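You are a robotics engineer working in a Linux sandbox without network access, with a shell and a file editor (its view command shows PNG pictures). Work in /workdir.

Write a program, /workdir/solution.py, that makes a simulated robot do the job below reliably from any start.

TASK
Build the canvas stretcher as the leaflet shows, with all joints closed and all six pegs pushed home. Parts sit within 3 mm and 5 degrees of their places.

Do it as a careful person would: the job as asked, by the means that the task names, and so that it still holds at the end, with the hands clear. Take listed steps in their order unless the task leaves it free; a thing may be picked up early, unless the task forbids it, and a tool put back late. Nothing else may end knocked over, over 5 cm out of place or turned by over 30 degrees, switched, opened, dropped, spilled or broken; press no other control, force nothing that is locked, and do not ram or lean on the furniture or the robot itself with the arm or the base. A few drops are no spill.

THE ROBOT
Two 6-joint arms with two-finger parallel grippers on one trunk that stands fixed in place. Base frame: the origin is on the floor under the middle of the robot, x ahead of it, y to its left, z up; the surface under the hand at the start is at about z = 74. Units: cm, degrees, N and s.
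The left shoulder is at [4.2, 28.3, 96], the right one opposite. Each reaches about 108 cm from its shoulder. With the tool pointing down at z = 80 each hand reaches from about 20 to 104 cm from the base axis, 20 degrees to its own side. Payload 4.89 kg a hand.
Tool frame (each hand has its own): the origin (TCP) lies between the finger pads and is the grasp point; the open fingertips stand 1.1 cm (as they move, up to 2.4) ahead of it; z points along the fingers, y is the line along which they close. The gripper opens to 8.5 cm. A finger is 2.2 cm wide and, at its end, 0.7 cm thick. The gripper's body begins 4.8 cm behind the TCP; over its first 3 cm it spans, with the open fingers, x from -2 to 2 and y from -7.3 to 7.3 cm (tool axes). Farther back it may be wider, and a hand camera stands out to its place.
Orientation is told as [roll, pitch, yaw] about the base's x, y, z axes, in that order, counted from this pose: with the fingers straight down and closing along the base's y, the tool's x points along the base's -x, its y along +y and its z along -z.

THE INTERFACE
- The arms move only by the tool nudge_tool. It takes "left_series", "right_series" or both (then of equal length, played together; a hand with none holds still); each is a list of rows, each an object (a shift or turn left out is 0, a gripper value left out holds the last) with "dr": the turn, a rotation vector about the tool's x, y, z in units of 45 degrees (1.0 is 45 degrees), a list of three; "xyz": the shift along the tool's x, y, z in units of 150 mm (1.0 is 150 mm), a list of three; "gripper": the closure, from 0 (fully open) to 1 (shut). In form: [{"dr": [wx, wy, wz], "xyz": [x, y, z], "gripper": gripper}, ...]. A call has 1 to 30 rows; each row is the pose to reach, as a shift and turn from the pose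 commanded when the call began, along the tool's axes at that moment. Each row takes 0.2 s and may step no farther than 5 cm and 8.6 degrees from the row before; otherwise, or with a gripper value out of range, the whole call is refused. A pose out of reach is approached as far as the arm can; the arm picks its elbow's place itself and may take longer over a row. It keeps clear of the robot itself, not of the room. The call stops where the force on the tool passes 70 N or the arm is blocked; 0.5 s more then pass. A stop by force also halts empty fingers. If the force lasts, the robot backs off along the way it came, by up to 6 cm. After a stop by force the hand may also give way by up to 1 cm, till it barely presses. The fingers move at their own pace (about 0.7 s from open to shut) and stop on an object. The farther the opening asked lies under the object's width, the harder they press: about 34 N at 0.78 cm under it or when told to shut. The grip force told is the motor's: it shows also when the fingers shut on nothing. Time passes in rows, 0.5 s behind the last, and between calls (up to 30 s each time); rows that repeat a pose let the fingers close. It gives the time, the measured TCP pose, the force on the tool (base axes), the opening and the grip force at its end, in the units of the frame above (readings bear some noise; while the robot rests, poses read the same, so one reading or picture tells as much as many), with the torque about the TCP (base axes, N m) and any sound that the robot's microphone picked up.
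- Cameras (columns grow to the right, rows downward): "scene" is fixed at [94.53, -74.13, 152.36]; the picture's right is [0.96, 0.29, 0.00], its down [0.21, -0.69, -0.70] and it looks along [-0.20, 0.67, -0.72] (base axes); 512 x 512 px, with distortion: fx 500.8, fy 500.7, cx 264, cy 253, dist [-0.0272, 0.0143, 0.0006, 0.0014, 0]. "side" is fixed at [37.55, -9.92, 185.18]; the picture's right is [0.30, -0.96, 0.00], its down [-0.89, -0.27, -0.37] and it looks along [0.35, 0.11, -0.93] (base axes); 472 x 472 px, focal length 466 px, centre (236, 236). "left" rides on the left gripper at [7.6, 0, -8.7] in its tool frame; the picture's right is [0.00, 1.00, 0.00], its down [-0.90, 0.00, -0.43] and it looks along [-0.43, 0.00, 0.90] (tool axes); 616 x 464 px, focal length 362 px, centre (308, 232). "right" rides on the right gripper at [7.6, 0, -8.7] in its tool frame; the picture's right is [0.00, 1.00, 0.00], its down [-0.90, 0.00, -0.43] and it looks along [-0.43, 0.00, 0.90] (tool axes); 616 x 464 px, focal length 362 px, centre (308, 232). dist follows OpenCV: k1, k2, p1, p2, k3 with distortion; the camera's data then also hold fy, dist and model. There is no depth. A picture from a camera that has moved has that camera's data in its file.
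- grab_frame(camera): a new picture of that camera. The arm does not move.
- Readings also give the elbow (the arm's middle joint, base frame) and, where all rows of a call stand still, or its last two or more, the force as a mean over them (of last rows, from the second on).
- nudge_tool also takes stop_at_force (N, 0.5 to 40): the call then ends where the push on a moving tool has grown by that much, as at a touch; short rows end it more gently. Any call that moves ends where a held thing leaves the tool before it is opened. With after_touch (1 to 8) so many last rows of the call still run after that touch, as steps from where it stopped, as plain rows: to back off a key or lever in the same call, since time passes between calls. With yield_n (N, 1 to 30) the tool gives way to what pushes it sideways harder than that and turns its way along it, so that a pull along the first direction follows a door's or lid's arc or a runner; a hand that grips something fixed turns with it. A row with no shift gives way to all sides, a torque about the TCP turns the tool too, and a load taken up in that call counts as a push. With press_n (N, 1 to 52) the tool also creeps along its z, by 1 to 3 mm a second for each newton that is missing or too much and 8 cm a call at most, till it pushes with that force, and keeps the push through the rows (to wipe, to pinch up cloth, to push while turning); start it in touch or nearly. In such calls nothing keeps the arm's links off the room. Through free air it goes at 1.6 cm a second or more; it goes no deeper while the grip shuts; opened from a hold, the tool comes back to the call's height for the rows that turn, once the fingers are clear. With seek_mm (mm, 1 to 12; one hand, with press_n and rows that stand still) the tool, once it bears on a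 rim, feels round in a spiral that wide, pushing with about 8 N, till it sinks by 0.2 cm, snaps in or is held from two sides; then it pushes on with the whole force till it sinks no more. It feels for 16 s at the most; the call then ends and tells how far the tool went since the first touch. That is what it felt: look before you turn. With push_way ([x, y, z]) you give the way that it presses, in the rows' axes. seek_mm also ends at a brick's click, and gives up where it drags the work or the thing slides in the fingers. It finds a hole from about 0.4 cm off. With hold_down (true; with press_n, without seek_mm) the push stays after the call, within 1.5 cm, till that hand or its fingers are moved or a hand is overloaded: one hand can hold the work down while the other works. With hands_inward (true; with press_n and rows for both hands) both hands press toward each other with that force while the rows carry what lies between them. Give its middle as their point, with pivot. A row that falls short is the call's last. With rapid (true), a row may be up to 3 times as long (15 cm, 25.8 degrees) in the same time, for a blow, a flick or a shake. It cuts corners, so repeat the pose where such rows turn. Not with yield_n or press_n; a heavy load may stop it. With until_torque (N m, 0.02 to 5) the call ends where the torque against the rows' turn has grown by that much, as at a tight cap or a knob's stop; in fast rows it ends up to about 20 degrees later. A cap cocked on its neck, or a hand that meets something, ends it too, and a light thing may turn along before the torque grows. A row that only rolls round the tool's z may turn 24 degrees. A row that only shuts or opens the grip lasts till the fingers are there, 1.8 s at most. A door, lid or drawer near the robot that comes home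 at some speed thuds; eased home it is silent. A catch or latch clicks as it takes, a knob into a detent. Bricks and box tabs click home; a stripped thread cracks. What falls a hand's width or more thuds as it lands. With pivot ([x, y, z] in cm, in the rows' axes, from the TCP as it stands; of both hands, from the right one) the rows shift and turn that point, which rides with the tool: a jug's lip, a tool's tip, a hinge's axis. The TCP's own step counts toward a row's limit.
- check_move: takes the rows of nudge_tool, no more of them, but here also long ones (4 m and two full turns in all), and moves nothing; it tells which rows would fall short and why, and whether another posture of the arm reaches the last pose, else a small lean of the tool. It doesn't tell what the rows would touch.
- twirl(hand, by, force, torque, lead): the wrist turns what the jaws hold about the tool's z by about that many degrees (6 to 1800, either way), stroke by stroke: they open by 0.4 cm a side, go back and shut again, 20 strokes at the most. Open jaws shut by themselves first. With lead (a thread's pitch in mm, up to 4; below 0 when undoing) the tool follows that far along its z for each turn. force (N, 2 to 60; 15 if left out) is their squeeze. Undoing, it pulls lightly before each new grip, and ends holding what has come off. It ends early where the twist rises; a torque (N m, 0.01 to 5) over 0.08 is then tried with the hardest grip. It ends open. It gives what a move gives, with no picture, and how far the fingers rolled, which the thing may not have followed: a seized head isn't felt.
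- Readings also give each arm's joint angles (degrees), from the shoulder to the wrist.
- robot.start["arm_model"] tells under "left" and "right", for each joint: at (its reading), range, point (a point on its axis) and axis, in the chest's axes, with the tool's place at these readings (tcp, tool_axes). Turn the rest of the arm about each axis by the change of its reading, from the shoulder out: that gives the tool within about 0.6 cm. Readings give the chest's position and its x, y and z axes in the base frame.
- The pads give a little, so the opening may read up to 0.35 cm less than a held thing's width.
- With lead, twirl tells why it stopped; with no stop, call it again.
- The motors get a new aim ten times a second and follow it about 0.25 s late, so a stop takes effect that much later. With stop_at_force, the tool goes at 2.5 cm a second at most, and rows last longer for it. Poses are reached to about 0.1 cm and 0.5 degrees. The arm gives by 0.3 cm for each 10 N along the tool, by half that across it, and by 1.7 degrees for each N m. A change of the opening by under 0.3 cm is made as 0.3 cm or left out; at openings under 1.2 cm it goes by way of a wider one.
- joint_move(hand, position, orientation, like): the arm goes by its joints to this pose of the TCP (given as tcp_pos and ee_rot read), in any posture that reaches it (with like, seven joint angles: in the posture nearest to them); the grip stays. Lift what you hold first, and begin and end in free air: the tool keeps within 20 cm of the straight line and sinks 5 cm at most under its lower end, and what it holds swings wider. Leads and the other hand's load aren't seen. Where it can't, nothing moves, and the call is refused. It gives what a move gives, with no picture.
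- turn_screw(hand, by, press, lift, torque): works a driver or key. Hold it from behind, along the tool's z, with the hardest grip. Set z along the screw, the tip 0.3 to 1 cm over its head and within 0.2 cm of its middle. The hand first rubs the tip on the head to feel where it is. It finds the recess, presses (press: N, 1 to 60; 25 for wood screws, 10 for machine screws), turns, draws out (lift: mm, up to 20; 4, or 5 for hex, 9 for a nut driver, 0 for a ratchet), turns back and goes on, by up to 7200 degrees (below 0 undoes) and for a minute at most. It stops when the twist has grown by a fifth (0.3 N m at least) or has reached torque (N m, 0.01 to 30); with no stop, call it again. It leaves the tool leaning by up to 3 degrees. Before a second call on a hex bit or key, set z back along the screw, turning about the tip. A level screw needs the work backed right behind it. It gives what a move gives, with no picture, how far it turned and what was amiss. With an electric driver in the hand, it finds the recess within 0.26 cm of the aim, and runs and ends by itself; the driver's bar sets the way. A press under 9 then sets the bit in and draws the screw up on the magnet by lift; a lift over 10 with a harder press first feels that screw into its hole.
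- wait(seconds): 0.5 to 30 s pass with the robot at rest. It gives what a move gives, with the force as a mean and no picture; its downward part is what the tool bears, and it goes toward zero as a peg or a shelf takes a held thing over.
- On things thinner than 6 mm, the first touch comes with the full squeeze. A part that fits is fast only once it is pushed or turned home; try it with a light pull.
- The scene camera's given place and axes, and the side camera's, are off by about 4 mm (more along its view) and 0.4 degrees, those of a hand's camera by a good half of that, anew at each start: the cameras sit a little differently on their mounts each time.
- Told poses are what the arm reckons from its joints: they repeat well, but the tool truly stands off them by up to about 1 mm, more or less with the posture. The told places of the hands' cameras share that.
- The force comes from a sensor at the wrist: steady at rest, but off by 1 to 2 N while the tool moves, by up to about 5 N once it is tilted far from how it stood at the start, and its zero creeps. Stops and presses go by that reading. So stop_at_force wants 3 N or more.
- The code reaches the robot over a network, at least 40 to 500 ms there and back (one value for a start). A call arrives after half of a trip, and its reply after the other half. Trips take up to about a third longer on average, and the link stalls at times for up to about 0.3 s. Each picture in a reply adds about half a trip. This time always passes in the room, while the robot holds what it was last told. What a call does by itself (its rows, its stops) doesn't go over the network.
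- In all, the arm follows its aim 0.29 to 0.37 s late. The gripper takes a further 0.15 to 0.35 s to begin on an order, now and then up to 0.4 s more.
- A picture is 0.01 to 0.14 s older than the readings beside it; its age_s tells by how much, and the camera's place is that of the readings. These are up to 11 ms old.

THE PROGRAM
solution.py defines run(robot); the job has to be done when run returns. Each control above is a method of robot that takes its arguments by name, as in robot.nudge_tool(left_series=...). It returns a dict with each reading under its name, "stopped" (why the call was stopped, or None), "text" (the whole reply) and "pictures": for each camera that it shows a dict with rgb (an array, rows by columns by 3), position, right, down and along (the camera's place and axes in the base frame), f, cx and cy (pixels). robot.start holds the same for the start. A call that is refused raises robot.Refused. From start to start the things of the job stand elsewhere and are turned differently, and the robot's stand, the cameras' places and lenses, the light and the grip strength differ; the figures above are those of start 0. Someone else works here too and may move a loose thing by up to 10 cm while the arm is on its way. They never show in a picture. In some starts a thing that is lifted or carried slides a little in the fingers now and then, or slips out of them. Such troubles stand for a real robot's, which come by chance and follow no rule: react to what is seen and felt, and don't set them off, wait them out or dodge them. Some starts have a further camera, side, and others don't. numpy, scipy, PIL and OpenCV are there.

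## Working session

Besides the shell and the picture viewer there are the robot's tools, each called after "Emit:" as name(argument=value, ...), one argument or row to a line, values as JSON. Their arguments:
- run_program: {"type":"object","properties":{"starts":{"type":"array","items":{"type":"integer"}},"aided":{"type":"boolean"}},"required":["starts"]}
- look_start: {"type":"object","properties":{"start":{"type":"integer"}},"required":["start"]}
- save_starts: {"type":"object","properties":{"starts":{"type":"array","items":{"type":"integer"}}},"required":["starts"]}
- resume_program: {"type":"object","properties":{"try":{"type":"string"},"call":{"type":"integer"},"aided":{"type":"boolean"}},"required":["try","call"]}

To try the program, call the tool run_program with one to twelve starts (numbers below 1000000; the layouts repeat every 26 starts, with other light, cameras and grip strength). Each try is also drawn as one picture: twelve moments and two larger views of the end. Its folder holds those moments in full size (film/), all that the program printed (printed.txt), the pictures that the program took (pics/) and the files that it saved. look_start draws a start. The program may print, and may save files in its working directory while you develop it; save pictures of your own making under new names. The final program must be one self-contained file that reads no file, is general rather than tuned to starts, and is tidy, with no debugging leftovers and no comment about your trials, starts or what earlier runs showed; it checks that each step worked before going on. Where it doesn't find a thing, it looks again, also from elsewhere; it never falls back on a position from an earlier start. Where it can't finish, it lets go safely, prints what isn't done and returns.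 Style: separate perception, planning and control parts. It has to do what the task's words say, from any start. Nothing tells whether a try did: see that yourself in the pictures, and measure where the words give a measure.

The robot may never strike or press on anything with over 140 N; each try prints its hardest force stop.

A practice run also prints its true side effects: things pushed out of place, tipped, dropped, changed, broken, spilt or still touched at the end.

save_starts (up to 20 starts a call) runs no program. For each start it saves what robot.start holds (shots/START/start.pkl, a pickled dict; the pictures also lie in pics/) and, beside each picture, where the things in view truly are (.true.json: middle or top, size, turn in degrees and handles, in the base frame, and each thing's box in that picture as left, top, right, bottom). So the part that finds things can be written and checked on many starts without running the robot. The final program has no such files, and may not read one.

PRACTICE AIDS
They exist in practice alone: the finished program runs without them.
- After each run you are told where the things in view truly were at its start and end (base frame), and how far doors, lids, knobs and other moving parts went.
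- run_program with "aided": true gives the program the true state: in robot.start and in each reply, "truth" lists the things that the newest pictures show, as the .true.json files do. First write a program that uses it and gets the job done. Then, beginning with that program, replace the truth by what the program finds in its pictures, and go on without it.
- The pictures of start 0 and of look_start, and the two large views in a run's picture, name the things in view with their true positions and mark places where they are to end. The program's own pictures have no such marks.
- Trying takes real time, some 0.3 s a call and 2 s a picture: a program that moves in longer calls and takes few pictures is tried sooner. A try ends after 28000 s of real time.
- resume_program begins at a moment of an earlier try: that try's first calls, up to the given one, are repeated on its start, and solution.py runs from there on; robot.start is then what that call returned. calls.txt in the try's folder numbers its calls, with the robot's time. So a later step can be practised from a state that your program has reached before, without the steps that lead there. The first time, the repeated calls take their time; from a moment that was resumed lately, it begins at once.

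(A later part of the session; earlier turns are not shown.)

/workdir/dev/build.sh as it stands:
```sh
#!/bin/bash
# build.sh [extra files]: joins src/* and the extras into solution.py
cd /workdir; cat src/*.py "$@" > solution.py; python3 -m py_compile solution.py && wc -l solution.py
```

```bash
cd /workdir; cat src/00_head.py src/30_scene.py src/60_arm.py; cat dev/trace.py; cat dev/lg.sh
```

```text
"""Builds the canvas stretcher: two long bars, three short bars, six pegs.

Lengths are in cm, angles in degrees, forces in N. A pose is a 4 x 4 matrix in the base frame.
"""
import contextlib
import functools
import itertools
from collections import namedtuple

import cv2
import numpy as np
from scipy import ndimage
from scipy.spatial import ConvexHull
from scipy.spatial.transform import Rotation



# ======================================================================================
# Perception: what is known of the scene, and how far the work has come
# ======================================================================================

class Scene:
    """The things as last seen.

    The site is the frame at the middle of the rack's inner face: x runs along that face,
    y along the board. The stretcher is built there, with the rack as its backstop.
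    """

    def __init__(self, rack):
        self.rack, self.bars, self.pegs = rack, [], []

    @property
    def site(self):
        return self.rack.pose @ make_pose((0, 4.5, -RACK_Z))

    @property
    def board(self):
        return Thing(BOARD, self.rack.pose @ make_pose((0, RACK_OFFSET, BOARD_Z - RACK_Z)))

    def on_site(self, points):
        return carry(inverse(self.site), points)

    def solids(self, *without):
        return [t for t in [self.rack] + self.bars if t not in without]

    def things(self, *without):
        return [t for t in [self.rack] + self.bars + self.pegs if t not in without]

    def peg_in(self, hole):
        """The peg that stands in a hole, if any."""
        for peg in self.pegs:
            tip = peg.pose[:3, 3] - hole
            if np.hypot(tip[0], tip[1]) < 0.6 and -2.2 < tip[2] < -0.2 and slope(peg.pose[:3, 2]) < 15:
                return peg
        return None

    def shut_in(self):
        """The short bars of a nearly closed frame, whose ends cannot be seen."""
        one, other = (bar for bar in self.bars if bar.shape is LONG)
        x, y, _ = carry(inverse(one.pose), other.middle)
        if abs(x) > 1.0 or abs(abs(y) - 2 * TENON_HOLE) > 0.8 or abs(one.pose[:3, 0] @ other.pose[:3, 0]) < 0.998:
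            return []
        between = (one.middle + other.middle) / 2
        return [bar for bar in self.bars if bar.shape is SHORT and abs(bar.pose[:3, 0] @ one.pose[:3, 1]) > 0.99
                and abs((between - bar.middle) @ one.pose[:3, 1]) < 4 and np.linalg.norm(between - bar.middle) < 15]

    def place(self, thing, pose):
        """Notes a thing's pose. Short bars that are shut in lie midway between the long ones."""
        thing.pose = pose
        between = np.mean([bar.middle for bar in self.bars if bar.shape is LONG], axis=0)
        for bar in self.shut_in():
            along = bar.pose[:3, 0]
            bar.pose = shifted(bar.pose, ((between - bar.middle) @ along) * along)

    def is_joined(self, bar):
        return any(is_engaged(bar, other) or is_engaged(other, bar) for other in self.bars)

    def in_sight(self, things, view):
        """Whether a view shows enough of the things' edges to fit them."""
        return sum(match_edges(view, thing, self.things(thing), 0.1)[4] for thing in things) >= 18

    def fit_flat(self, thing, views, reaches, spread=ON_LEVEL):
        spread = np.minimum(spread, ONLY_ACROSS) if thing in self.shut_in() else spread
        return fit_thing(laid_flat(thing), views, self.things(thing), spread, reaches)

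    def fit_bar(self, bar, views):
        flat = self.fit_flat(bar, views, COARSE) if self.is_joined(bar) else (None, 0.0, 0)
        return flat if flat[1] > 0.45 else fit_loose_bar(bar, views, self.things(bar), self.board)

    def agrees_with(self, view, tolerance=1.0):
        """Whether the wood and peg colours in a view lie where the known things should be."""
        step = 4
        pixels = np.stack(np.meshgrid(*(np.arange(2, size - 2, step) for size in view.size)), -1)
        origin, rays = view.pose[:3, 3], view.rays(pixels)
        spots = self.on_site(view.on_plane(pixels, BAR_Z)).reshape(*pixels.shape[:2], 3)
        depth = view.depth(view.on_plane(pixels, BAR_Z)).reshape(pixels.shape[:2])
        watched = (view.shows(pixels) & (np.abs(spots[..., 0]) < 19) & (np.abs(spots[..., 1] - 32) < 50)
                   & (depth < 45))
        if not watched.any():
            return True
        area = (step * depth / view.focal[0]) ** 2
        slack = int(np.ceil(0.5 / np.sqrt(np.median(area[watched]))))
        things = self.things()
        entries = np.array([thing.ray_entry(origin, rays) for thing in things]).reshape(-1, *depth.shape)
        front = np.where(np.isfinite(entries.min(0)), entries.argmin(0), -1)
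        brown = ndimage.binary_opening(view.brown, np.ones((4, 4)))
        for mask, group, limit in ((view.wood, self.bars, 5.0 * tolerance), (brown, self.pegs, 0.6 * tolerance)):
            seen = mask[pixels[..., 1], pixels[..., 0]] & watched
            expected = np.isin(front, [things.index(thing) for thing in group])
            extra = seen & ~ndimage.binary_dilation(expected, np.ones((3, 3)), slack)
            lacking = watched & ~ndimage.binary_dilation(seen, np.ones((3, 3)), slack) & expected
            for wrong, most in ((extra, limit), (lacking, 2 * limit)):
                labels, count = ndimage.label(wrong)
                if count and ndimage.sum(area, labels, range(1, count + 1)).max() > most:
                    return False
        return True


def is_flat(bar):
    return abs(bar.middle[2] - BAR_Z) < 0.1 and slope(bar.pose[:3, 2]) < 2


def is_engaged(short, long):
    """Whether one of a short bar's tenons is in a mortise of a long bar."""
    pose = inverse(long.pose) @ short.pose
    x, y, z = carry(pose, [(-TENON_TIP, 0, 0), (TENON_TIP, 0, 0)]).T
    inside = (np.abs(wrap(x, MORTISE_PITCH)) < 0.8) & (np.abs(x) < 15) & (np.abs(y) < 2.5) & (np.abs(z) < 0.5)
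    inside &= y * np.sign(pose[1, 3]) < BAR_WIDTH / 2 - 0.2
    return short.shape is SHORT and long.shape is LONG and abs(pose[0, 0]) < 0.2 and bool(inside.any())


def facing(bar, direction):
    """A bar's pose, turned end for end if need be so that its x has the sense of a direction."""
    return bar.pose if bar.pose[:3, 0] @ direction >= 0 else bar.pose @ flat_pose(0, 0, 0, 180)


def near_pose(bar, pose, distance, degrees):
    apart, turned = difference(facing(bar, pose[:3, 0]), pose)
    return is_flat(bar) and apart < distance and turned < degrees


class Progress:
    """Which long bar is the first, which short bars are in it, and where the second one is.

    `frame` is the first long bar's pose with its y toward the short bars. A slot is -1, 0 or 1
    and counts the mortises along that frame's x.
    """

    def __init__(self, scene):
        self.scene = scene
        options = [(bar, bar.pose @ flat_pose(0, 0, 0, yaw)) for bar in scene.bars if bar.shape is LONG for yaw in (0, 180)]
        self.first, self.frame = min(options, key=lambda option: self._rank(*option))
        self.shorts = self._joined(self.first, self.frame)
        self.second = next(bar for bar, _ in options if bar is not self.first)
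        self.loose_shorts = [bar for bar in scene.bars if bar.shape is SHORT and bar not in self.shorts.values()]

    def _joined(self, bar, frame):
        joined = {}
        for short in self.scene.bars if is_flat(bar) else ():
            if short.shape is SHORT and is_flat(short):
                pose = inverse(frame) @ facing(short, frame[:3, 1])
                x, y, _ = carry(pose, (-TENON_HOLE, 0, 0))
                slot = int(np.round(x / MORTISE_PITCH))
                if (abs(slot) <= 1 and abs(x - slot * MORTISE_PITCH) < 0.4 and -0.8 < y < ENTRY - 0.2
                        and abs(heading(pose[:3, 0]) - 90) < 8):
                    joined[slot] = short
        return joined

    def _rank(self, bar, frame):
        pegs = sum(self.scene.peg_in(hole) is not None for hole in bar.holes)
        x, y, _ = self.scene.on_site(bar.middle)
        turned = 1 - frame[:3, 1] @ self.scene.site[:3, 1]
        return -len(self._joined(bar, frame)), pegs == 0, np.hypot(0.3 * x, y) + 4 * turned

    def slot_pose(self, slot, gap=0.0):
        """A short bar in a slot, its x toward the first long bar, its shoulder `gap` short of it."""
        return self.frame @ flat_pose(slot * MORTISE_PITCH, TENON_HOLE + gap, 0, -90)

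    def gap(self, slot):
        return carry(inverse(self.frame), self.shorts[slot].middle)[1] - TENON_HOLE

    def tips(self):
        """Where the free tenon tips are, across and along, against their places in a true frame."""
        tips = [carry(inverse(self.frame) @ facing(self.shorts[slot], self.frame[:3, 1]), (TENON_TIP, 0, 0))
                for slot in (-1, 0, 1)]
        return np.array(tips)[:, :2] - [(slot * MORTISE_PITCH, TENON_HOLE + TENON_TIP) for slot in (-1, 0, 1)]

    def second_holes(self):
        """Where the second long bar's holes are, across and along, against a true frame's."""
        holes = carry(inverse(self.frame) @ facing(self.second, self.frame[:3, 0]), LONG.holes[:, :3])
        return holes[:, :2] - [(slot * MORTISE_PITCH, 2 * TENON_HOLE) for slot in (-1, 0, 1)]

    def second_within(self, across, along):
        off = np.abs(self.second_holes()).max(0)
        return len(self.shorts) == 3 and is_flat(self.second) and off[0] < across and off[1] < along

    def peg_holes(self):
        """The six holes in the leaflet's order, each as (name, bar, place)."""
        return [((side, slot), bar, carry(facing(bar, self.frame[:3, 0]), LONG.holes[slot + 1, :3]))
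                for side, bar in (("first", self.first), ("second", self.second)) for slot in (0, -1, 1)]

    def spare_pegs(self):
        set_in = [self.scene.peg_in(hole) for _, _, hole in self.peg_holes()]
        return [peg for peg in self.scene.pegs if peg not in set_in]

    def stray_pegs(self):
        """The spare pegs that have fallen over or are where the stretcher is to be built."""
        racked = [self.scene.peg_in(hole) for hole in self.scene.rack.holes]
        return [peg for peg in self.spare_pegs() if peg not in racked
                and (slope(peg.pose[:3, 2]) > 10 or self.scene.on_site(peg.middle)[1] > -3.6)]

    def score(self):
        """A count that grows with every step of the work."""
        pegs = 2 * len(self.scene.pegs) - len(self.stray_pegs()) - len(self.spare_pegs())
        return pegs + len(self.shorts) + self.second_within(0.5, 0.3)


# ======================================================================================
# Control: the arms
# ======================================================================================

class Trouble(Exception):
    """A step did not go as planned."""


FAULTS = (Trouble, ValueError, ArithmeticError, RuntimeError, cv2.error)


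class Station:
    """The robot's latest readings, and its cameras."""

    def __init__(self, robot):
        self.robot = robot
        self.readings = robot.start
        self.gains = {name: white_balance(p["rgb"]) for name, p in robot.start["pictures"].items()}
        self.arms = {name: Arm(self, name) for name in ("left", "right")}

    def picture(self, camera):
        return self.robot.grab_frame(camera=camera)["pictures"][camera]

    def fixed_view(self, camera):
        return View(self.picture(camera), self.gains[camera])


class Arm:
    """One arm: its readings, its moves and its camera."""

    def __init__(self, station, name):
        self.station, self.name = station, name
        start = station.robot.start
        base = np.add(start["chest position"], start["arm_model"][name]["point"][0])
        self.reach = Reach(base, 1 if name == "left" else -1)
        self.mount = Mount(inverse(self.pose) @ told_camera_pose(start["pictures"][name]))
        self.first_heading = heading(self.pose[:3, 3] - base)
        self.aim = self.pose

    def _reading(self, key):
        return self.station.readings[f"{self.name}_{key}"]

    @property
    def pose(self):
        axes = Rotation.from_euler("xyz", self._reading("ee_rot"), degrees=True).as_matrix()
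        return make_pose(self._reading("tcp_pos"), axes @ TOOL_DOWN)

    @property
    def force(self):
        return np.array(self._reading("force"), float)

    @property
    def opening(self):
        return float(self._reading("width"))

    def view(self, picture=None):
        picture = picture or self.station.picture(self.name)
        return View(picture, self.station.gains[self.name], self.mount, self.pose, self.opening)

    def _play(self, poses, opening=None, **options):
        """Sends one call of rows. Returns whether a force or a limit ended it early."""
        rows = []
        for pose in poses:
            twist = to_twist(inverse(self.aim) @ pose)
            rows.append({"xyz": (twist[:3] / 15).tolist(), "dr": (twist[3:] / 45).tolist()})
            if opening is not None:
                rows[-1]["gripper"] = float(np.clip(1 - opening / OPEN, 0, 1))
        robot = self.station.robot
        try:
            reply = robot.nudge_tool(**{f"{self.name}_series": rows}, **options)
        except robot.Refused as refusal:
            raise Trouble(f"a move of the {self.name} arm was refused: {refusal}") from refusal
        self.station.readings = reply
        ended = bool(reply["stopped"]) or "as far as the arm can" in reply["text"]
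        self.aim = self.pose if ended else poses[-1]
        if "left the tool" in (reply["stopped"] or ""):
            raise Trouble(f"the {self.name} hand lost what it held")
        return ended

    def follow(self, poses, opening=None, **options):
        """Plays any number of rows; returns whether they ended early."""
        return any(self._play(poses[i:i + 30], opening, **options) for i in range(0, len(poses), 30))

    def move(self, *goals, opening=None, stride=4.0, swing=8.0):
        """Goes through free air by way of the goals."""
        way = [self.aim]
        for goal in goals:
            way += self.reach.between(way[-1], goal, stride, swing)
        if self.follow(way[1:] + way[-1:], opening):
            reason = self.station.readings["stopped"] or "out of reach"
            nearest = int(np.argmin([difference(pose, self.aim)[0] for pose in way]))
            self.follow(self.reach.between(self.aim, way[max(0, nearest - 2)], 2.0, 6.0))
            raise Trouble(f"the {self.name} arm was stopped on its way: {reason}")
        self.aim = self.pose

    def settle(self, goal, point=(0, 0, 0), within=0.03):
        """Goes to a pose and corrects until a point that rides with the tool is where it should be."""
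        for _ in range(4):
            miss = np.linalg.norm(carry(self.pose, point) - carry(goal, point))
            if miss < within and difference(self.pose, goal)[1] < 0.25:
                break
            self.aim = self.pose
            self.move(goal, stride=2.0)

    def feel(self, goal, force, stride=0.3):
        """Goes slowly toward a goal; returns whether it met something on the way."""
        return self.follow(self.reach.between(self.aim, goal, stride, 10 * stride) + [goal], stop_at_force=force)

    def press(self, force):
        """Pushes straight down with a force; returns the pose that it came to."""
        self._play([self.aim] * 10, press_n=force, push_way=(-UP @ self.aim[:3, :3]).tolist())
        self.aim = self.pose
        return self.pose

    def grip(self, opening):
        self._play([self.aim] * 5, opening)

import pickle, time, traceback, sys, resource
np.set_printoptions(precision=3,suppress=True,linewidth=200)
def fmt(t):
    p=getattr(t,'pose',t)
    if getattr(t,'shape',None) is PEG: return f"[{t.middle.round(2)} axis {p[:3,2].round(2)}]"
    return f"[{p[0,3]:.2f} {p[1,3]:.2f} {p[2,3]:.2f} yaw {heading(p[:3,0]):.2f}"+(f" p {np.degrees(np.arcsin(p[2,0])):.1f} r {np.degrees(np.arcsin(p[2,1])):.1f}]" if p[2,2]<0.9999 else ']')
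_S={'n':0,'calls':0,'depth':0,'truth':None,'t0':time.time()}
_LOG=open('log.txt','w'); _print=print
def _say(*a): _print(f"{_S['calls']:4d} "+'  '*_S['depth']+' '.join(str(x) for x in a),file=_LOG,flush=True)
def print(*a):
    _say(*a); _print(_S['calls'],*[str(x)[:70] for x in a])
def _terr(t):
    if not _S['truth']: return ''
    c=[x for x in _S['truth'] if t.shape.name.split()[0] in x['name']]
    if not c: return ''
    x=min(c,key=lambda x:np.linalg.norm(np.subtract(x['centre'],t.middle))); return f"err {np.round(t.middle-x['centre'],2)} tilt {x['tilt']}"
_T={'pic':0,'move':0}
def _pic(self,camera):
    t0=time.time(); r=self.robot.grab_frame(camera=camera); _T['pic']+=time.time()-t0; _S['calls']+=1; _S['truth']=r.get('truth'); p=r['pictures'][camera]
    if camera in self.arms:
        arm=self.arms[camera]; _S['n']+=1
        pickle.dump({'pic':p,'last':{k:v for k,v in self.readings.items() if k!='pictures'},'mount':(arm.mount.told,arm.mount.correction),'gains':self.gains[camera],'hand':camera,'truth':r.get('truth'),
          'things':[(t.shape.name,t.pose) for t in _S['w'].scene.things()] if _S['w'].scene else []},open(f'snap_{_S["n"]}.pkl','wb'))
    return p
Station.picture=_pic
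_play0=Arm._play
def _play1(self,poses,opening=None,**o):
    _S['calls']+=1
    t0=time.time(); f0=self.force
    try: r=_play0(self,poses,opening,**o)
    finally:
        _T['move']+=time.time()-t0
        st=self.station.readings
        if st['stopped'] or 'as far as' in st['text'] or 'press_n' in o or (o and np.linalg.norm(self.force-f0)>2.5):
            _say('·',self.name,{k:v for k,v in o.items() if k!='push_way'},(st['stopped'] or ('SHORT' if 'as far as' in st['text'] else ''))[:_S.setdefault('cut',[22]*9999).pop(0) if st['stopped'] else 9],'dF',self.force-f0,'miss',to_twist(self.pose)[:3]-poses[-1][:3,3],'w',self.opening, st.get('heard') or '')
        elif st.get('heard'): _say('· HEARD',st['heard'])
    return r
Arm._play=_play1
def _wrap(cls,name,pre=None,post=None):
    f=getattr(cls,name)
    def g(self,*a,**k):
        _S['w']=getattr(self,'worker',self if isinstance(self,Worker) else _S.get('w'))
        if pre: _say('>',name,pre(self,*a,**k))
        _S['depth']+=bool(pre)
        try: r=f(self,*a,**k)
        finally: _S['depth']-=bool(pre)
        if post: _say('<',name,f"#{_S['n']}",post(self,r,*a,**k))
        return r
    setattr(cls,name,g)
_wrap(Worker,'set_up',lambda s:'')
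_wrap(Worker,'calibrate',None,lambda s,r,arm,t:f"{arm.name} {r} {to_twist(arm.mount.correction)} {fmt(t)}")
_wrap(Worker,'survey',lambda s:'',lambda s,r:'\n          '.join(['']+[t.shape.name+fmt(t) for t in s.scene.solids()]+[' '.join(f'{t.middle.round(1)}/{slope(t.pose[:3,2]):.0f}' for t in s.scene.pegs)]))
_wrap(Worker,'inspect',None,lambda s,r,arm,t,y:f"{arm.name} {t.shape.name} {fmt(t)} {_terr(t)}")
_wrap(Worker,'take',None,lambda s,r,t:f"{t.arm.name} w {t.arm.opening} open {t.grasp.opening:.1f} cost {t.grasp.cost:.1f} at {t.arm.pose[:3,3]} yaw {tool_yaw(t.arm.pose):.0f} lean {slope(-t.arm.pose[:3,2]):.0f} F {t.arm.force}")
_wrap(Arm,'grip',None,lambda s,r,o:f'{o} -> {s.opening}') if 0 else None
_wrap(Worker,'put_down',None,lambda s,r,g:fmt(g))
_wrap(Worker,'recover',lambda s:f'w {s.active and s.active.opening} '+(traceback.format_exc() if sys.exc_info()[0] not in (None,Trouble) else ''))
for _n in ('park','bring','stand_peg','lay_out_peg','nudge','clear_round'): _wrap(Job,_n,lambda s,t,*a:t.shape.name+fmt(t))
_wrap(Job,'set_peg',lambda s,p,h,hs:str(hs))
_wrap(Worker,'stand',None,lambda s,r,g:fmt(g)+f' F {s.active.force}')
_wrap(Job,'seat_first',lambda s,st,seat:fmt(st.frame)+fmt(seat))
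def _state(s,*a,**k):
    st=Progress(s.scene); o=f"A {fmt(inverse(s.scene.site)@st.frame)} rack {fmt(s.scene.rack)} gaps { {k:round(float(st.gap(k)),3) for k in st.shorts} }"
    if len(st.shorts)==3: o+=f" tips {st.tips()[:,0].round(2).tolist()}"
    if st.second_within(3,8): o+=f" B {st.second_holes().T.round(2).tolist()}"
    return o
_wrap(Job,'review',None,_state)
_wrap(Job,'join_short',lambda s,b,slot:slot,_state)
_wrap(Job,'close_gap',lambda s,st,slot:f'{slot} {st.gap(slot):.2f}')
_wrap(Job,'join_second',lambda s:'')
_wrap(Job,'swing_short',lambda s,st,slot,by:f"{slot} {by:.3f}")
_wrap(Job,'line_up',None,lambda s,r,b,p,w:to_twist(inverse(w())@b.pose))
_wrap(Job,'press_peg',lambda s,n,b,p:n)
_wrap(Arm,'press',lambda s,f,*a:f'{f} at {s.pose[:3,3]}',lambda s,r,f,*a:f'{r[:3,3]} F {s.force}')
_fhp=fit_held_peg
def fit_held_peg(peg,view):
    r=_fhp(peg,view); _say('held peg',f"#{_S['n']}",'tip moved',(r.pose[:3,3]-peg.pose[:3,3])@view.tool[:3,:3],'axis',(r.pose[:3,2]-peg.pose[:3,2])@view.tool[:3,:3]); return r
_run0=run
def run(robot):
    try:
        _run0(robot)
        if _S.get('last_survey',True) and _S['w'].scene:
            try: _S['w'].survey(); _say(_state(_S['w']),[_S['w'].scene.peg_in(h) is not None for _,_,h in Progress(_S['w'].scene).peg_holes()])
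            except Trouble as e: _say('END SURVEY',e)
            _S['w'].withdraw()
    finally: _print('real time',round(time.time()-_S['t0'])); _say('real time',round(time.time()-_S['t0']),'pictures',_S['n'],{k:round(v) for k,v in _T.items()},'cpu',round(time.process_time()),'MB',resource.getrusage(0).ru_maxrss//1024)
#!/bin/bash
# lg.sh RUN from to : compact log between call numbers
awk -v a=${2:-0} -v b=${3:-99999} '{ if ($1 ~ /^[0-9]+$/) n=$1; if (n>=a && n<=b) print }' /workdir/runs/$1/log.txt | grep -v -E '^ {10}(peg rack|long bar|short bar)|> recover $|> survey $' | cut -c1-${W:-190}
```

```bash
cd /workdir; dev/build.sh dev/trace.py
```

```text
2472 solution.py
```

Emit:
run_program(
  starts=[122,124,126,127,128,129],
)

```text
start 122: the program ran to its end; ended at 1312 s after 680 calls; force stops 0; side effects: none; picture: runs/033_start122/film.png
truly, at the start (base frame, cm): long stretcher bar middle [79.0, -30.0, 75.8], turned -90.0 degrees; short stretcher bar middle [64.8, 24.5, 75.8], turned -94.0 degrees; short stretcher bar middle [78.8, 29.1, 75.8], turned -107.0 degrees; short stretcher bar middle [83.7, 0.6, 75.8], turned -85.0 degrees; stretcher peg middle [77.5, -13.8, 76.3], turned 107.0 degrees; stretcher peg middle [74.3, -13.3, 76.3], turned 62.0 degrees; stretcher peg middle [88.1, -39.0, 76.3], turned -156.0 degrees; stretcher peg middle [93.3, -48.3, 76.3], turned -151.0 degrees; stretcher peg middle [78.6, -49.2, 76.3], turned -84.0 degrees; stretcher peg middle [65.1, -38.1, 76.3], turned 119.0 degrees; long stretcher bar middle [90.8, -7.4, 75.8], turned 179.0 degrees; stretcher work board middle [79.0, -6.0, 75.3], turned -90.0 degrees
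truly, at the end (base frame, cm): long stretcher bar middle [78.9, -36.8, 75.8], turned -90.0 degrees; short stretcher bar middle [78.9, -26.5, 75.8], turned -90.0 degrees; short stretcher bar middle [65.6, -26.5, 75.8], turned -90.0 degrees; short stretcher bar middle [92.2, -26.5, 75.8], turned -90.0 degrees; stretcher peg middle [78.9, -36.8, 76.5], turned 90.0 degrees; stretcher peg middle [65.6, -36.8, 76.5], turned 32.0 degrees; stretcher peg middle [92.2, -36.8, 76.5], turned -133.0 degrees; stretcher peg middle [65.6, -16.1, 76.5], turned -120.0 degrees; stretcher peg middle [92.2, -16.2, 76.5], turned -61.0 degrees; stretcher peg middle [79.0, -16.2, 76.5], turned 134.0 degrees; long stretcher bar middle [79.0, -16.2, 75.8], turned 90.0 degrees
657 The stretcher is built: all joints are closed and all six pegs are hom
real time 1096

start 124: the program ran to its end; ended at 1576 s after 737 calls; force stops 0; side effects: none; picture: runs/033_start124/film.png
truly, at the start (base frame, cm): long stretcher bar middle [79.0, -25.0, 75.8], turned -90.0 degrees; short stretcher bar middle [63.4, 15.2, 75.8], turned 93.0 degrees; short stretcher bar middle [78.7, 38.7, 75.8], turned 89.0 degrees; short stretcher bar middle [93.5, 33.2, 75.8], turned -37.0 degrees; stretcher peg middle [68.9, -18.1, 76.3], turned -123.0 degrees; stretcher peg middle [78.1, -30.2, 76.3], turned -64.0 degrees; stretcher peg middle [68.3, -14.2, 76.3], turned 130.0 degrees; stretcher peg middle [81.1, -44.4, 76.3], turned 72.0 degrees; stretcher peg middle [69.3, -32.3, 76.3], turned 21.0 degrees; stretcher peg middle [94.4, -33.2, 76.3], turned -108.0 degrees; long stretcher bar middle [86.9, -2.2, 75.8], turned -163.0 degrees; stretcher work board middle [79.0, -1.0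, 75.3], turned -90.0 degrees
truly, at the end (base frame, cm): long stretcher bar middle [79.1, -31.8, 75.8], turned -90.0 degrees; short stretcher bar middle [92.4, -21.5, 75.8], turned 90.0 degrees; short stretcher bar middle [65.8, -21.5, 75.8], turned 90.0 degrees; short stretcher bar middle [79.1, -21.5, 75.8], turned -90.0 degrees; stretcher peg middle [79.0, -11.2, 76.5], turned -123.0 degrees; stretcher peg middle [79.1, -31.8, 76.5], turned -53.0 degrees; stretcher peg middle [65.8, -31.8, 76.5], turned 121.0 degrees; stretcher peg middle [92.3, -11.1, 76.5], turned 113.0 degrees; stretcher peg middle [92.4, -31.8, 76.5], turned 57.0 degrees; stretcher peg middle [65.7, -11.2, 76.5], turned -93.0 degrees; long stretcher bar middle [79.0, -11.2, 75.8], turned -90.0 degrees
714 The stretcher is built: all joints are closed and all six pegs are hom
real time 1228

start 126: the program ran to its end; ended at 1381 s after 667 calls; force stops 0; side effects: none; picture: runs/033_start126/film.png
truly, at the start (base frame, cm): long stretcher bar middle [81.4, -1.2, 75.8], turned -95.0 degrees; short stretcher bar middle [67.8, 38.4, 75.8], turned 81.0 degrees; short stretcher bar middle [74.9, 31.0, 75.8], turned 87.0 degrees; short stretcher bar middle [89.1, 36.5, 75.8], turned -114.0 degrees; stretcher peg middle [76.9, -13.6, 76.3], turned 2.0 degrees; stretcher peg middle [78.4, -19.2, 76.3], turned -135.0 degrees; stretcher peg middle [73.3, -15.8, 76.3], turned 99.0 degrees; stretcher peg middle [79.6, -44.9, 76.3], turned 44.0 degrees; stretcher peg middle [85.9, -19.0, 76.3], turned 62.0 degrees; stretcher peg middle [93.0, -21.5, 76.3], turned 152.0 degrees; long stretcher bar middle [79.0, 10.0, 75.8], turned -90.0 degrees; stretcher work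 board middle [79.0, -1.0, 75.3], turned -90.0 degrees
truly, at the end (base frame, cm): long stretcher bar middle [79.1, -31.8, 75.8], turned -90.0 degrees; short stretcher bar middle [65.7, -21.4, 75.8], turned 91.0 degrees; short stretcher bar middle [92.3, -21.4, 75.8], turned 91.0 degrees; short stretcher bar middle [79.0, -21.4, 75.8], turned 91.0 degrees; stretcher peg middle [79.2, -31.8, 76.5], turned -11.0 degrees; stretcher peg middle [78.8, -11.1, 76.5], turned -136.0 degrees; stretcher peg middle [92.4, -31.8, 76.5], turned 59.0 degrees; stretcher peg middle [92.1, -11.1, 76.5], turned 69.0 degrees; stretcher peg middle [65.8, -31.7, 76.5], turned 49.0 degrees; stretcher peg middle [65.5, -11.1, 76.5], turned 170.0 degrees; long stretcher bar middle [78.8, -11.1, 75.8], turned -90.0 degrees
644 The stretcher is built: all joints are closed and all six pegs are hom
real time 1150

start 127: the program ran to its end; ended at 1289 s after 705 calls; force stops 0; side effects: none; picture: runs/033_start127/film.png
truly, at the start (base frame, cm): long stretcher bar middle [79.0, -25.0, 75.8], turned -90.0 degrees; short stretcher bar middle [65.2, 31.9, 75.8], turned 70.0 degrees; short stretcher bar middle [79.1, 23.8, 75.8], turned 80.0 degrees; short stretcher bar middle [90.8, 37.5, 75.8], turned -98.0 degrees; stretcher peg middle [62.1, -18.8, 75.4], turned -178.0 degrees; stretcher peg middle [87.9, -9.8, 76.3], turned 21.0 degrees; stretcher peg middle [73.7, -11.0, 76.3], turned -66.0 degrees; stretcher peg middle [81.7, -28.9, 76.3], turned 22.0 degrees; stretcher peg middle [78.9, -19.4, 76.3], turned -176.0 degrees; stretcher peg middle [87.9, -29.1, 76.3], turned -164.0 degrees; long stretcher bar middle [81.0, 4.1, 75.8], turned -98.0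 degrees; stretcher work board middle [79.0, -1.0, 75.3], turned -90.0 degrees
truly, at the end (base frame, cm): long stretcher bar middle [79.1, -31.8, 75.8], turned -90.0 degrees; short stretcher bar middle [79.1, -21.5, 75.8], turned 90.0 degrees; short stretcher bar middle [92.4, -21.5, 75.8], turned 90.0 degrees; short stretcher bar middle [65.8, -21.5, 75.8], turned -90.0 degrees; stretcher peg middle [92.5, -11.2, 76.5], turned -177.0 degrees; stretcher peg middle [92.4, -31.8, 76.5], turned 1.0 degrees; stretcher peg middle [65.8, -31.8, 76.5], turned -88.0 degrees; stretcher peg middle [65.9, -11.2, 76.5], turned 1.0 degrees; stretcher peg middle [79.1, -31.8, 76.5], turned 162.0 degrees; stretcher peg middle [79.2, -11.2, 76.5], turned 165.0 degrees; long stretcher bar middle [79.2, -11.2, 75.8], turned -90.0 degrees
682 The stretcher is built: all joints are closed and all six pegs are hom
real time 1077

start 128: the program ran to its end; ended at 1293 s after 632 calls; force stops 0; side effects: none; picture: runs/033_start128/film.png
truly, at the start (base frame, cm): long stretcher bar middle [81.3, -33.0, 75.8], turned -96.0 degrees; short stretcher bar middle [66.9, 29.7, 75.8], turned -52.0 degrees; short stretcher bar middle [79.0, 24.0, 75.8], turned -90.0 degrees; short stretcher bar middle [89.5, 7.5, 75.8], turned -77.0 degrees; stretcher peg middle [80.1, -15.8, 76.3], turned -112.0 degrees; stretcher peg middle [78.3, -48.4, 76.3], turned 166.0 degrees; stretcher peg middle [91.1, -20.0, 76.3], turned -129.0 degrees; stretcher peg middle [89.3, -46.4, 76.3], turned 93.0 degrees; stretcher peg middle [95.9, -42.5, 75.4], turned -145.0 degrees; stretcher peg middle [70.1, -48.6, 76.3], turned 148.0 degrees; long stretcher bar middle [70.8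, -6.1, 75.8], turned -9.0 degrees; stretcher work board middle [79.0, -6.0, 75.3], turned -90.0 degrees
truly, at the end (base frame, cm): long stretcher bar middle [79.2, -36.8, 75.8], turned -90.0 degrees; short stretcher bar middle [65.8, -26.6, 75.8], turned -90.0 degrees; short stretcher bar middle [79.1, -26.5, 75.8], turned -90.0 degrees; short stretcher bar middle [92.4, -26.5, 75.8], turned -90.0 degrees; stretcher peg middle [79.2, -36.8, 76.5], turned -130.0 degrees; stretcher peg middle [79.1, -16.2, 76.5], turned -163.0 degrees; stretcher peg middle [65.9, -36.9, 76.5], turned -149.0 degrees; stretcher peg middle [92.5, -36.8, 76.5], turned 90.0 degrees; stretcher peg middle [65.8, -16.3, 76.5], turned -123.0 degrees; stretcher peg middle [92.4, -16.2, 76.5], turned 179.0 degrees; long stretcher bar middle [79.1, -16.2, 75.8], turned -90.0 degrees
609 The stretcher is built: all joints are closed and all six pegs are hom
real time 1091

start 129: the program ran to its end; ended at 1301 s after 693 calls; force stops 0; side effects: none; picture: runs/033_start129/film.png
truly, at the start (base frame, cm): long stretcher bar middle [89.4, -40.7, 75.8], turned 166.0 degrees; short stretcher bar middle [65.9, 37.7, 75.8], turned 96.0 degrees; short stretcher bar middle [79.0, 29.0, 75.8], turned -90.0 degrees; short stretcher bar middle [89.5, 33.6, 75.8], turned -78.0 degrees; stretcher peg middle [72.2, -45.7, 75.4], turned -97.0 degrees; stretcher peg middle [69.0, -33.6, 76.3], turned 119.0 degrees; stretcher peg middle [90.2, -12.1, 76.3], turned 154.0 degrees; stretcher peg middle [67.8, -24.8, 76.3], turned 34.0 degrees; stretcher peg middle [70.9, -29.4, 76.3], turned 115.0 degrees; stretcher peg middle [70.0, -41.8, 76.3], turned 119.0 degrees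; long stretcher bar middle [76.0, -6.9, 75.8], turned 31.0 degrees; stretcher work board middle [79.0, -1.0, 75.3], turned -90.0 degrees
truly, at the end (base frame, cm): long stretcher bar middle [79.3, -31.8, 75.8], turned 90.0 degrees; short stretcher bar middle [65.9, -21.5, 75.8], turned 90.0 degrees; short stretcher bar middle [92.5, -21.5, 75.8], turned -90.0 degrees; short stretcher bar middle [79.2, -21.5, 75.8], turned -90.0 degrees; stretcher peg middle [79.1, -11.1, 76.5], turned -59.0 degrees; stretcher peg middle [92.4, -11.2, 76.5], turned 119.0 degrees; stretcher peg middle [79.3, -31.8, 76.5], turned 134.0 degrees; stretcher peg middle [92.6, -31.8, 76.5], turned 40.0 degrees; stretcher peg middle [66.0, -31.8, 76.5], turned 93.0 degrees; stretcher peg middle [65.8, -11.1, 76.5], turned 150.0 degrees; long stretcher bar middle [79.1, -11.2, 75.8], turned 90.0 degrees
670 The stretcher is built: all joints are closed and all six pegs are hom
real time 1060
```

```bash
cd /workdir; for s in 122 124 126 127 128 129; do echo == $s; grep -E "Looking again|HEARD|Stopped|END SURVEY|lost" runs/033_start$s/log.txt | cut -c1-200; tail -2 runs/033_start$s/log.txt | cut -c1-260; cat runs/033_start$s/printed.txt | tail -4; done
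```

```text
== 122
 679 A [-0.14 1.75 75.80 yaw -0.10] rack [79.04 -43.01 76.60 yaw 0.00] gaps {0: 0.005, -1: 0.017, 1: -0.011} tips [0.01, -0.02, -0.03] B [[0.01, 0.01, 0.01], [0.03, 0.01, -0.01]] [True, True, True, True, True, True]
 680 real time 1096 pictures 115 {'pic': 64, 'move': 996} cpu 36 MB 235
657 The stretcher is built: all joints are closed and all six pegs are hom
real time 1096
== 124
 736 A [0.07 1.71 75.80 yaw 0.02] rack [78.98 -38.02 76.60 yaw -0.12] gaps {0: 0.014, -1: -0.06, 1: 0.061} tips [-0.11, -0.12, -0.12] B [[-0.09, -0.09, -0.09], [0.02, 0.03, 0.03]] [True, True, True, True, True, True]
 737 real time 1228 pictures 121 {'pic': 78, 'move': 1114} cpu 37 MB 235
714 The stretcher is built: all joints are closed and all six pegs are hom
real time 1228
== 126
 666 A [0.08 1.73 75.80 yaw -0.05] rack [79.02 -38.03 76.60 yaw 0.17] gaps {0: 0.017, -1: -0.144, 1: 0.211} tips [-0.28, -0.28, -0.32] B [[-0.26, -0.26, -0.26], [0.01, 0.03, 0.06]] [True, True, True, True, True, True]
 667 real time 1150 pictures 115 {'pic': 76, 'move': 1036} cpu 34 MB 235
644 The stretcher is built: all joints are closed and all six pegs are hom
real time 1150
== 127
 704 A [0.08 1.72 75.80 yaw 0.02] rack [79.02 -37.98 76.60 yaw 0.13] gaps {1: -0.111, 0: -0.015, -1: 0.049} tips [0.11, 0.13, 0.12] B [[0.14, 0.14, 0.14], [-0.01, -0.03, -0.05]] [True, True, True, True, True, True]
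 705 real time 1077 pictures 120 {'pic': 62, 'move': 977} cpu 36 MB 235
682 The stretcher is built: all joints are closed and all six pegs are hom
real time 1077
== 128
 631 A [0.13 1.74 75.80 yaw 0.11] rack [79.07 -43.10 76.60 yaw 0.11] gaps {1: 0.035, 0: 0.012, -1: -0.015} tips [-0.07, -0.05, -0.06] B [[-0.04, -0.04, -0.04], [0.02, 0.02, 0.03]] [True, True, True, True, True, True]
 632 real time 1091 pictures 105 {'pic': 73, 'move': 980} cpu 34 MB 235
609 The stretcher is built: all joints are closed and all six pegs are hom
real time 1091
== 129
 692 A [0.25 1.74 75.80 yaw -0.03] rack [78.99 -38.10 76.60 yaw 0.09] gaps {1: 0.125, 0: 0.034, -1: -0.051} tips [-0.15, -0.12, -0.15] B [[-0.11, -0.11, -0.11], [0.09, 0.07, 0.04]] [True, True, True, True, True, True]
 693 real time 1060 pictures 113 {'pic': 57, 'move': 967} cpu 36 MB 235
670 The stretcher is built: all joints are closed and all six pegs are hom
real time 1060
```

View /workdir/runs/033_start126/film.png

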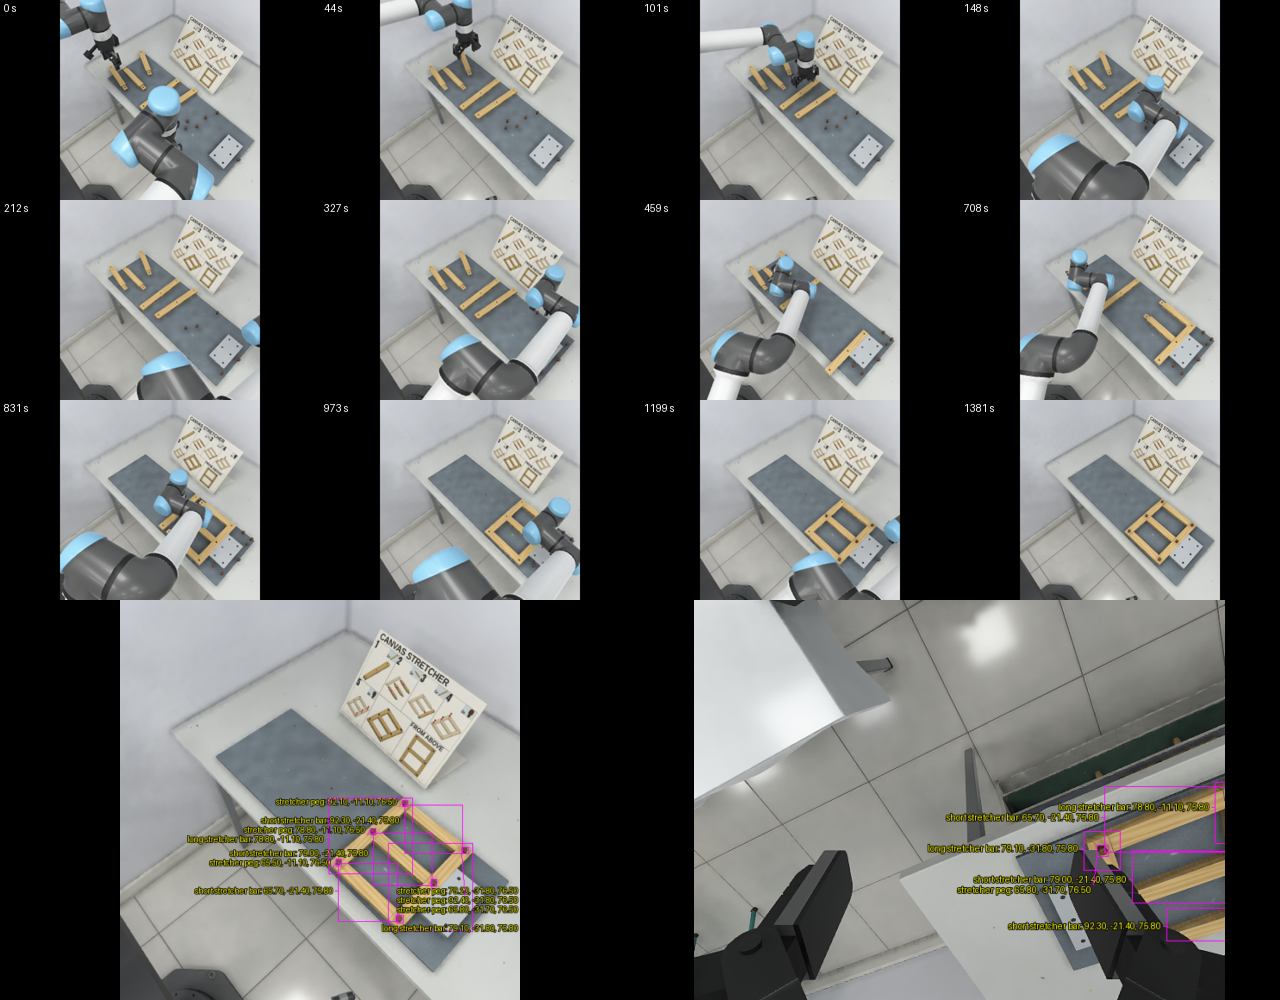

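```bash
cd /workdir; for s in 126 124 127 129; do echo == $s; grep -E "review|swing_short|join_second|line_up" runs/033_start$s/log.txt | cut -c1-250 | tail -9; done
```

```text
== 126
 388   < line_up #73 [ 0.045 -0.059  0.     0.     0.     0.139]
 410 > join_second 
 415   < review #77 A [-0.06 1.74 75.80 yaw 0.10] rack [79.00 -38.05 76.60 yaw 0.24] gaps {1: -0.018, -1: -0.015, 0: 0.024} tips [0.07, 0.16, 0.04] B [[0.0, 0.0, 0.0], [4.72, 4.74, 4.76]]
 415   > swing_short 0 -0.116
 430 > join_second 
 435   < review #79 A [-0.02 1.77 75.80 yaw 0.25] rack [79.00 -38.04 76.60 yaw 0.17] gaps {1: -0.076, -1: -0.036, 0: -0.01} tips [0.02, -0.02, -0.06] B [[-0.05, -0.05, -0.05], [4.71, 4.71, 4.71]]
 454   < line_up #83 [-0.013  0.019  0.     0.     0.    -0.186]
 464   < review #85 A [-0.03 1.72 75.80 yaw 0.05] rack [79.02 -38.06 76.60 yaw 0.11] gaps {1: 0.13, -1: -0.136, 0: -0.009} tips [-0.2, -0.19, -0.24] B [[-0.2, -0.2, -0.2], [-0.01, -0.02, -0.02]]
 644 < review #105 A [0.08 1.74 75.80 yaw -0.02] rack [79.04 -38.02 76.60 yaw 0.14] gaps {1: 0.193, -1: -0.195, 0: 0.023} tips [-0.33, -0.34, -0.35] B [[-0.31, -0.31, -0.31], [0.03, 0.05, 0.06]]
== 124
 467   > swing_short 1 0.186
 482 > join_second 
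 487   < review #85 A [0.06 1.73 75.80 yaw 0.10] rack [78.93 -38.04 76.60 yaw -0.17] gaps {1: -0.014, 0: -0.019, -1: -0.044} tips [-0.05, -0.12, 0.03] B [[-0.12, -0.12, -0.12], [4.65, 4.64, 4.64]]
 487   > swing_short 0 0.149
 494 > join_second 
 499   < review #87 A [0.03 1.73 75.80 yaw 0.13] rack [78.91 -38.02 76.60 yaw -0.20] gaps {1: -0.019, 0: -0.031, -1: -0.009} tips [-0.02, 0.07, 0.07] B [[-0.08, -0.08, -0.08], [4.68, 4.65, 4.63]]
 511   < line_up #89 [0.013 0.037 0.    0.    0.    0.05 ]
 521   < review #91 A [0.03 1.73 75.80 yaw 0.12] rack [78.92 -38.04 76.60 yaw -0.24] gaps {1: 0.031, 0: -0.024, -1: -0.071} tips [0.0, -0.03, -0.11] B [[-0.03, -0.03, -0.03], [-0.04, -0.05, -0.06]]
 714 < review #111 A [0.10 1.71 75.80 yaw 0.23] rack [78.99 -38.03 76.60 yaw -0.28] gaps {1: 0.145, 0: 0.005, -1: -0.134} tips [-0.17, -0.17, -0.27] B [[-0.23, -0.23, -0.23], [0.03, 0.01, -0.01]]
== 127
 401   < line_up #77 [-0.003  0.05   0.     0.     0.    -0.196]
 431 > join_second 
 436   < review #81 A [0.01 1.75 75.80 yaw 0.25] rack [79.03 -38.01 76.60 yaw 0.00] gaps {1: 0.063, -1: -0.004, 0: 0.058} tips [0.1, -0.05, -0.26] B [[0.01, 0.01, 0.01], [4.6, 4.58, 4.56]]
 436   > swing_short 1 0.256
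 443 > join_second 
 448   < review #83 A [0.04 1.73 75.80 yaw 0.13] rack [79.05 -38.02 76.60 yaw 0.12] gaps {1: 0.126, -1: 0.007, 0: 0.067} tips [0.07, -0.1, -0.01] B [[-0.04, -0.04, -0.04], [4.6, 4.6, 4.6]]
 470   < line_up #88 [-0.037  0.033  0.     0.     0.    -0.224]
 480   < review #90 A [0.04 1.72 75.80 yaw -0.00] rack [79.03 -38.04 76.60 yaw 0.10] gaps {1: -0.003, -1: -0.041, 0: -0.023} tips [-0.01, -0.04, -0.05] B [[-0.04, -0.04, -0.04], [-0.04, -0.05, -0.05]]
 682 < review #110 A [0.08 1.73 75.80 yaw 0.03] rack [79.09 -38.02 76.60 yaw 0.08] gaps {1: -0.069, -1: 0.017, 0: -0.006} tips [0.05, 0.06, 0.04] B [[0.06, 0.06, 0.06], [-0.0, -0.01, -0.02]]
== 129
 422   > swing_short 1 0.150
 437 > join_second 
 442   < review #77 A [0.22 1.73 75.80 yaw -0.07] rack [78.97 -38.08 76.60 yaw 0.18] gaps {1: 0.268, -1: -0.003, 0: 0.014} tips [-0.11, -0.2, -0.04] B [[-0.11, -0.11, -0.11], [4.66, 4.64, 4.63]]
 442   > swing_short 0 0.155
 453 > join_second 
 458   < review #79 A [0.23 1.74 75.80 yaw -0.07] rack [78.97 -38.09 76.60 yaw 0.15] gaps {1: 0.243, -1: -0.036, 0: -0.014} tips [-0.13, -0.11, -0.08] B [[-0.13, -0.13, -0.13], [4.62, 4.62, 4.61]]
 473   < line_up #81 [-0.022  0.039  0.     0.     0.     0.162]
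 483   < review #83 A [0.23 1.74 75.80 yaw 0.03] rack [78.98 -38.08 76.60 yaw 0.02] gaps {1: -0.018, -1: -0.058, 0: -0.024} tips [-0.07, -0.07, -0.05] B [[-0.07, -0.07, -0.07], [-0.04, -0.05, -0.05]]
 670 < review #103 A [0.21 1.75 75.80 yaw -0.04] rack [79.01 -38.08 76.60 yaw 0.12] gaps {1: 0.066, -1: -0.047, 0: 0.013} tips [-0.12, -0.12, -0.11] B [[-0.09, -0.09, -0.09], [0.07, 0.03, -0.01]]
```

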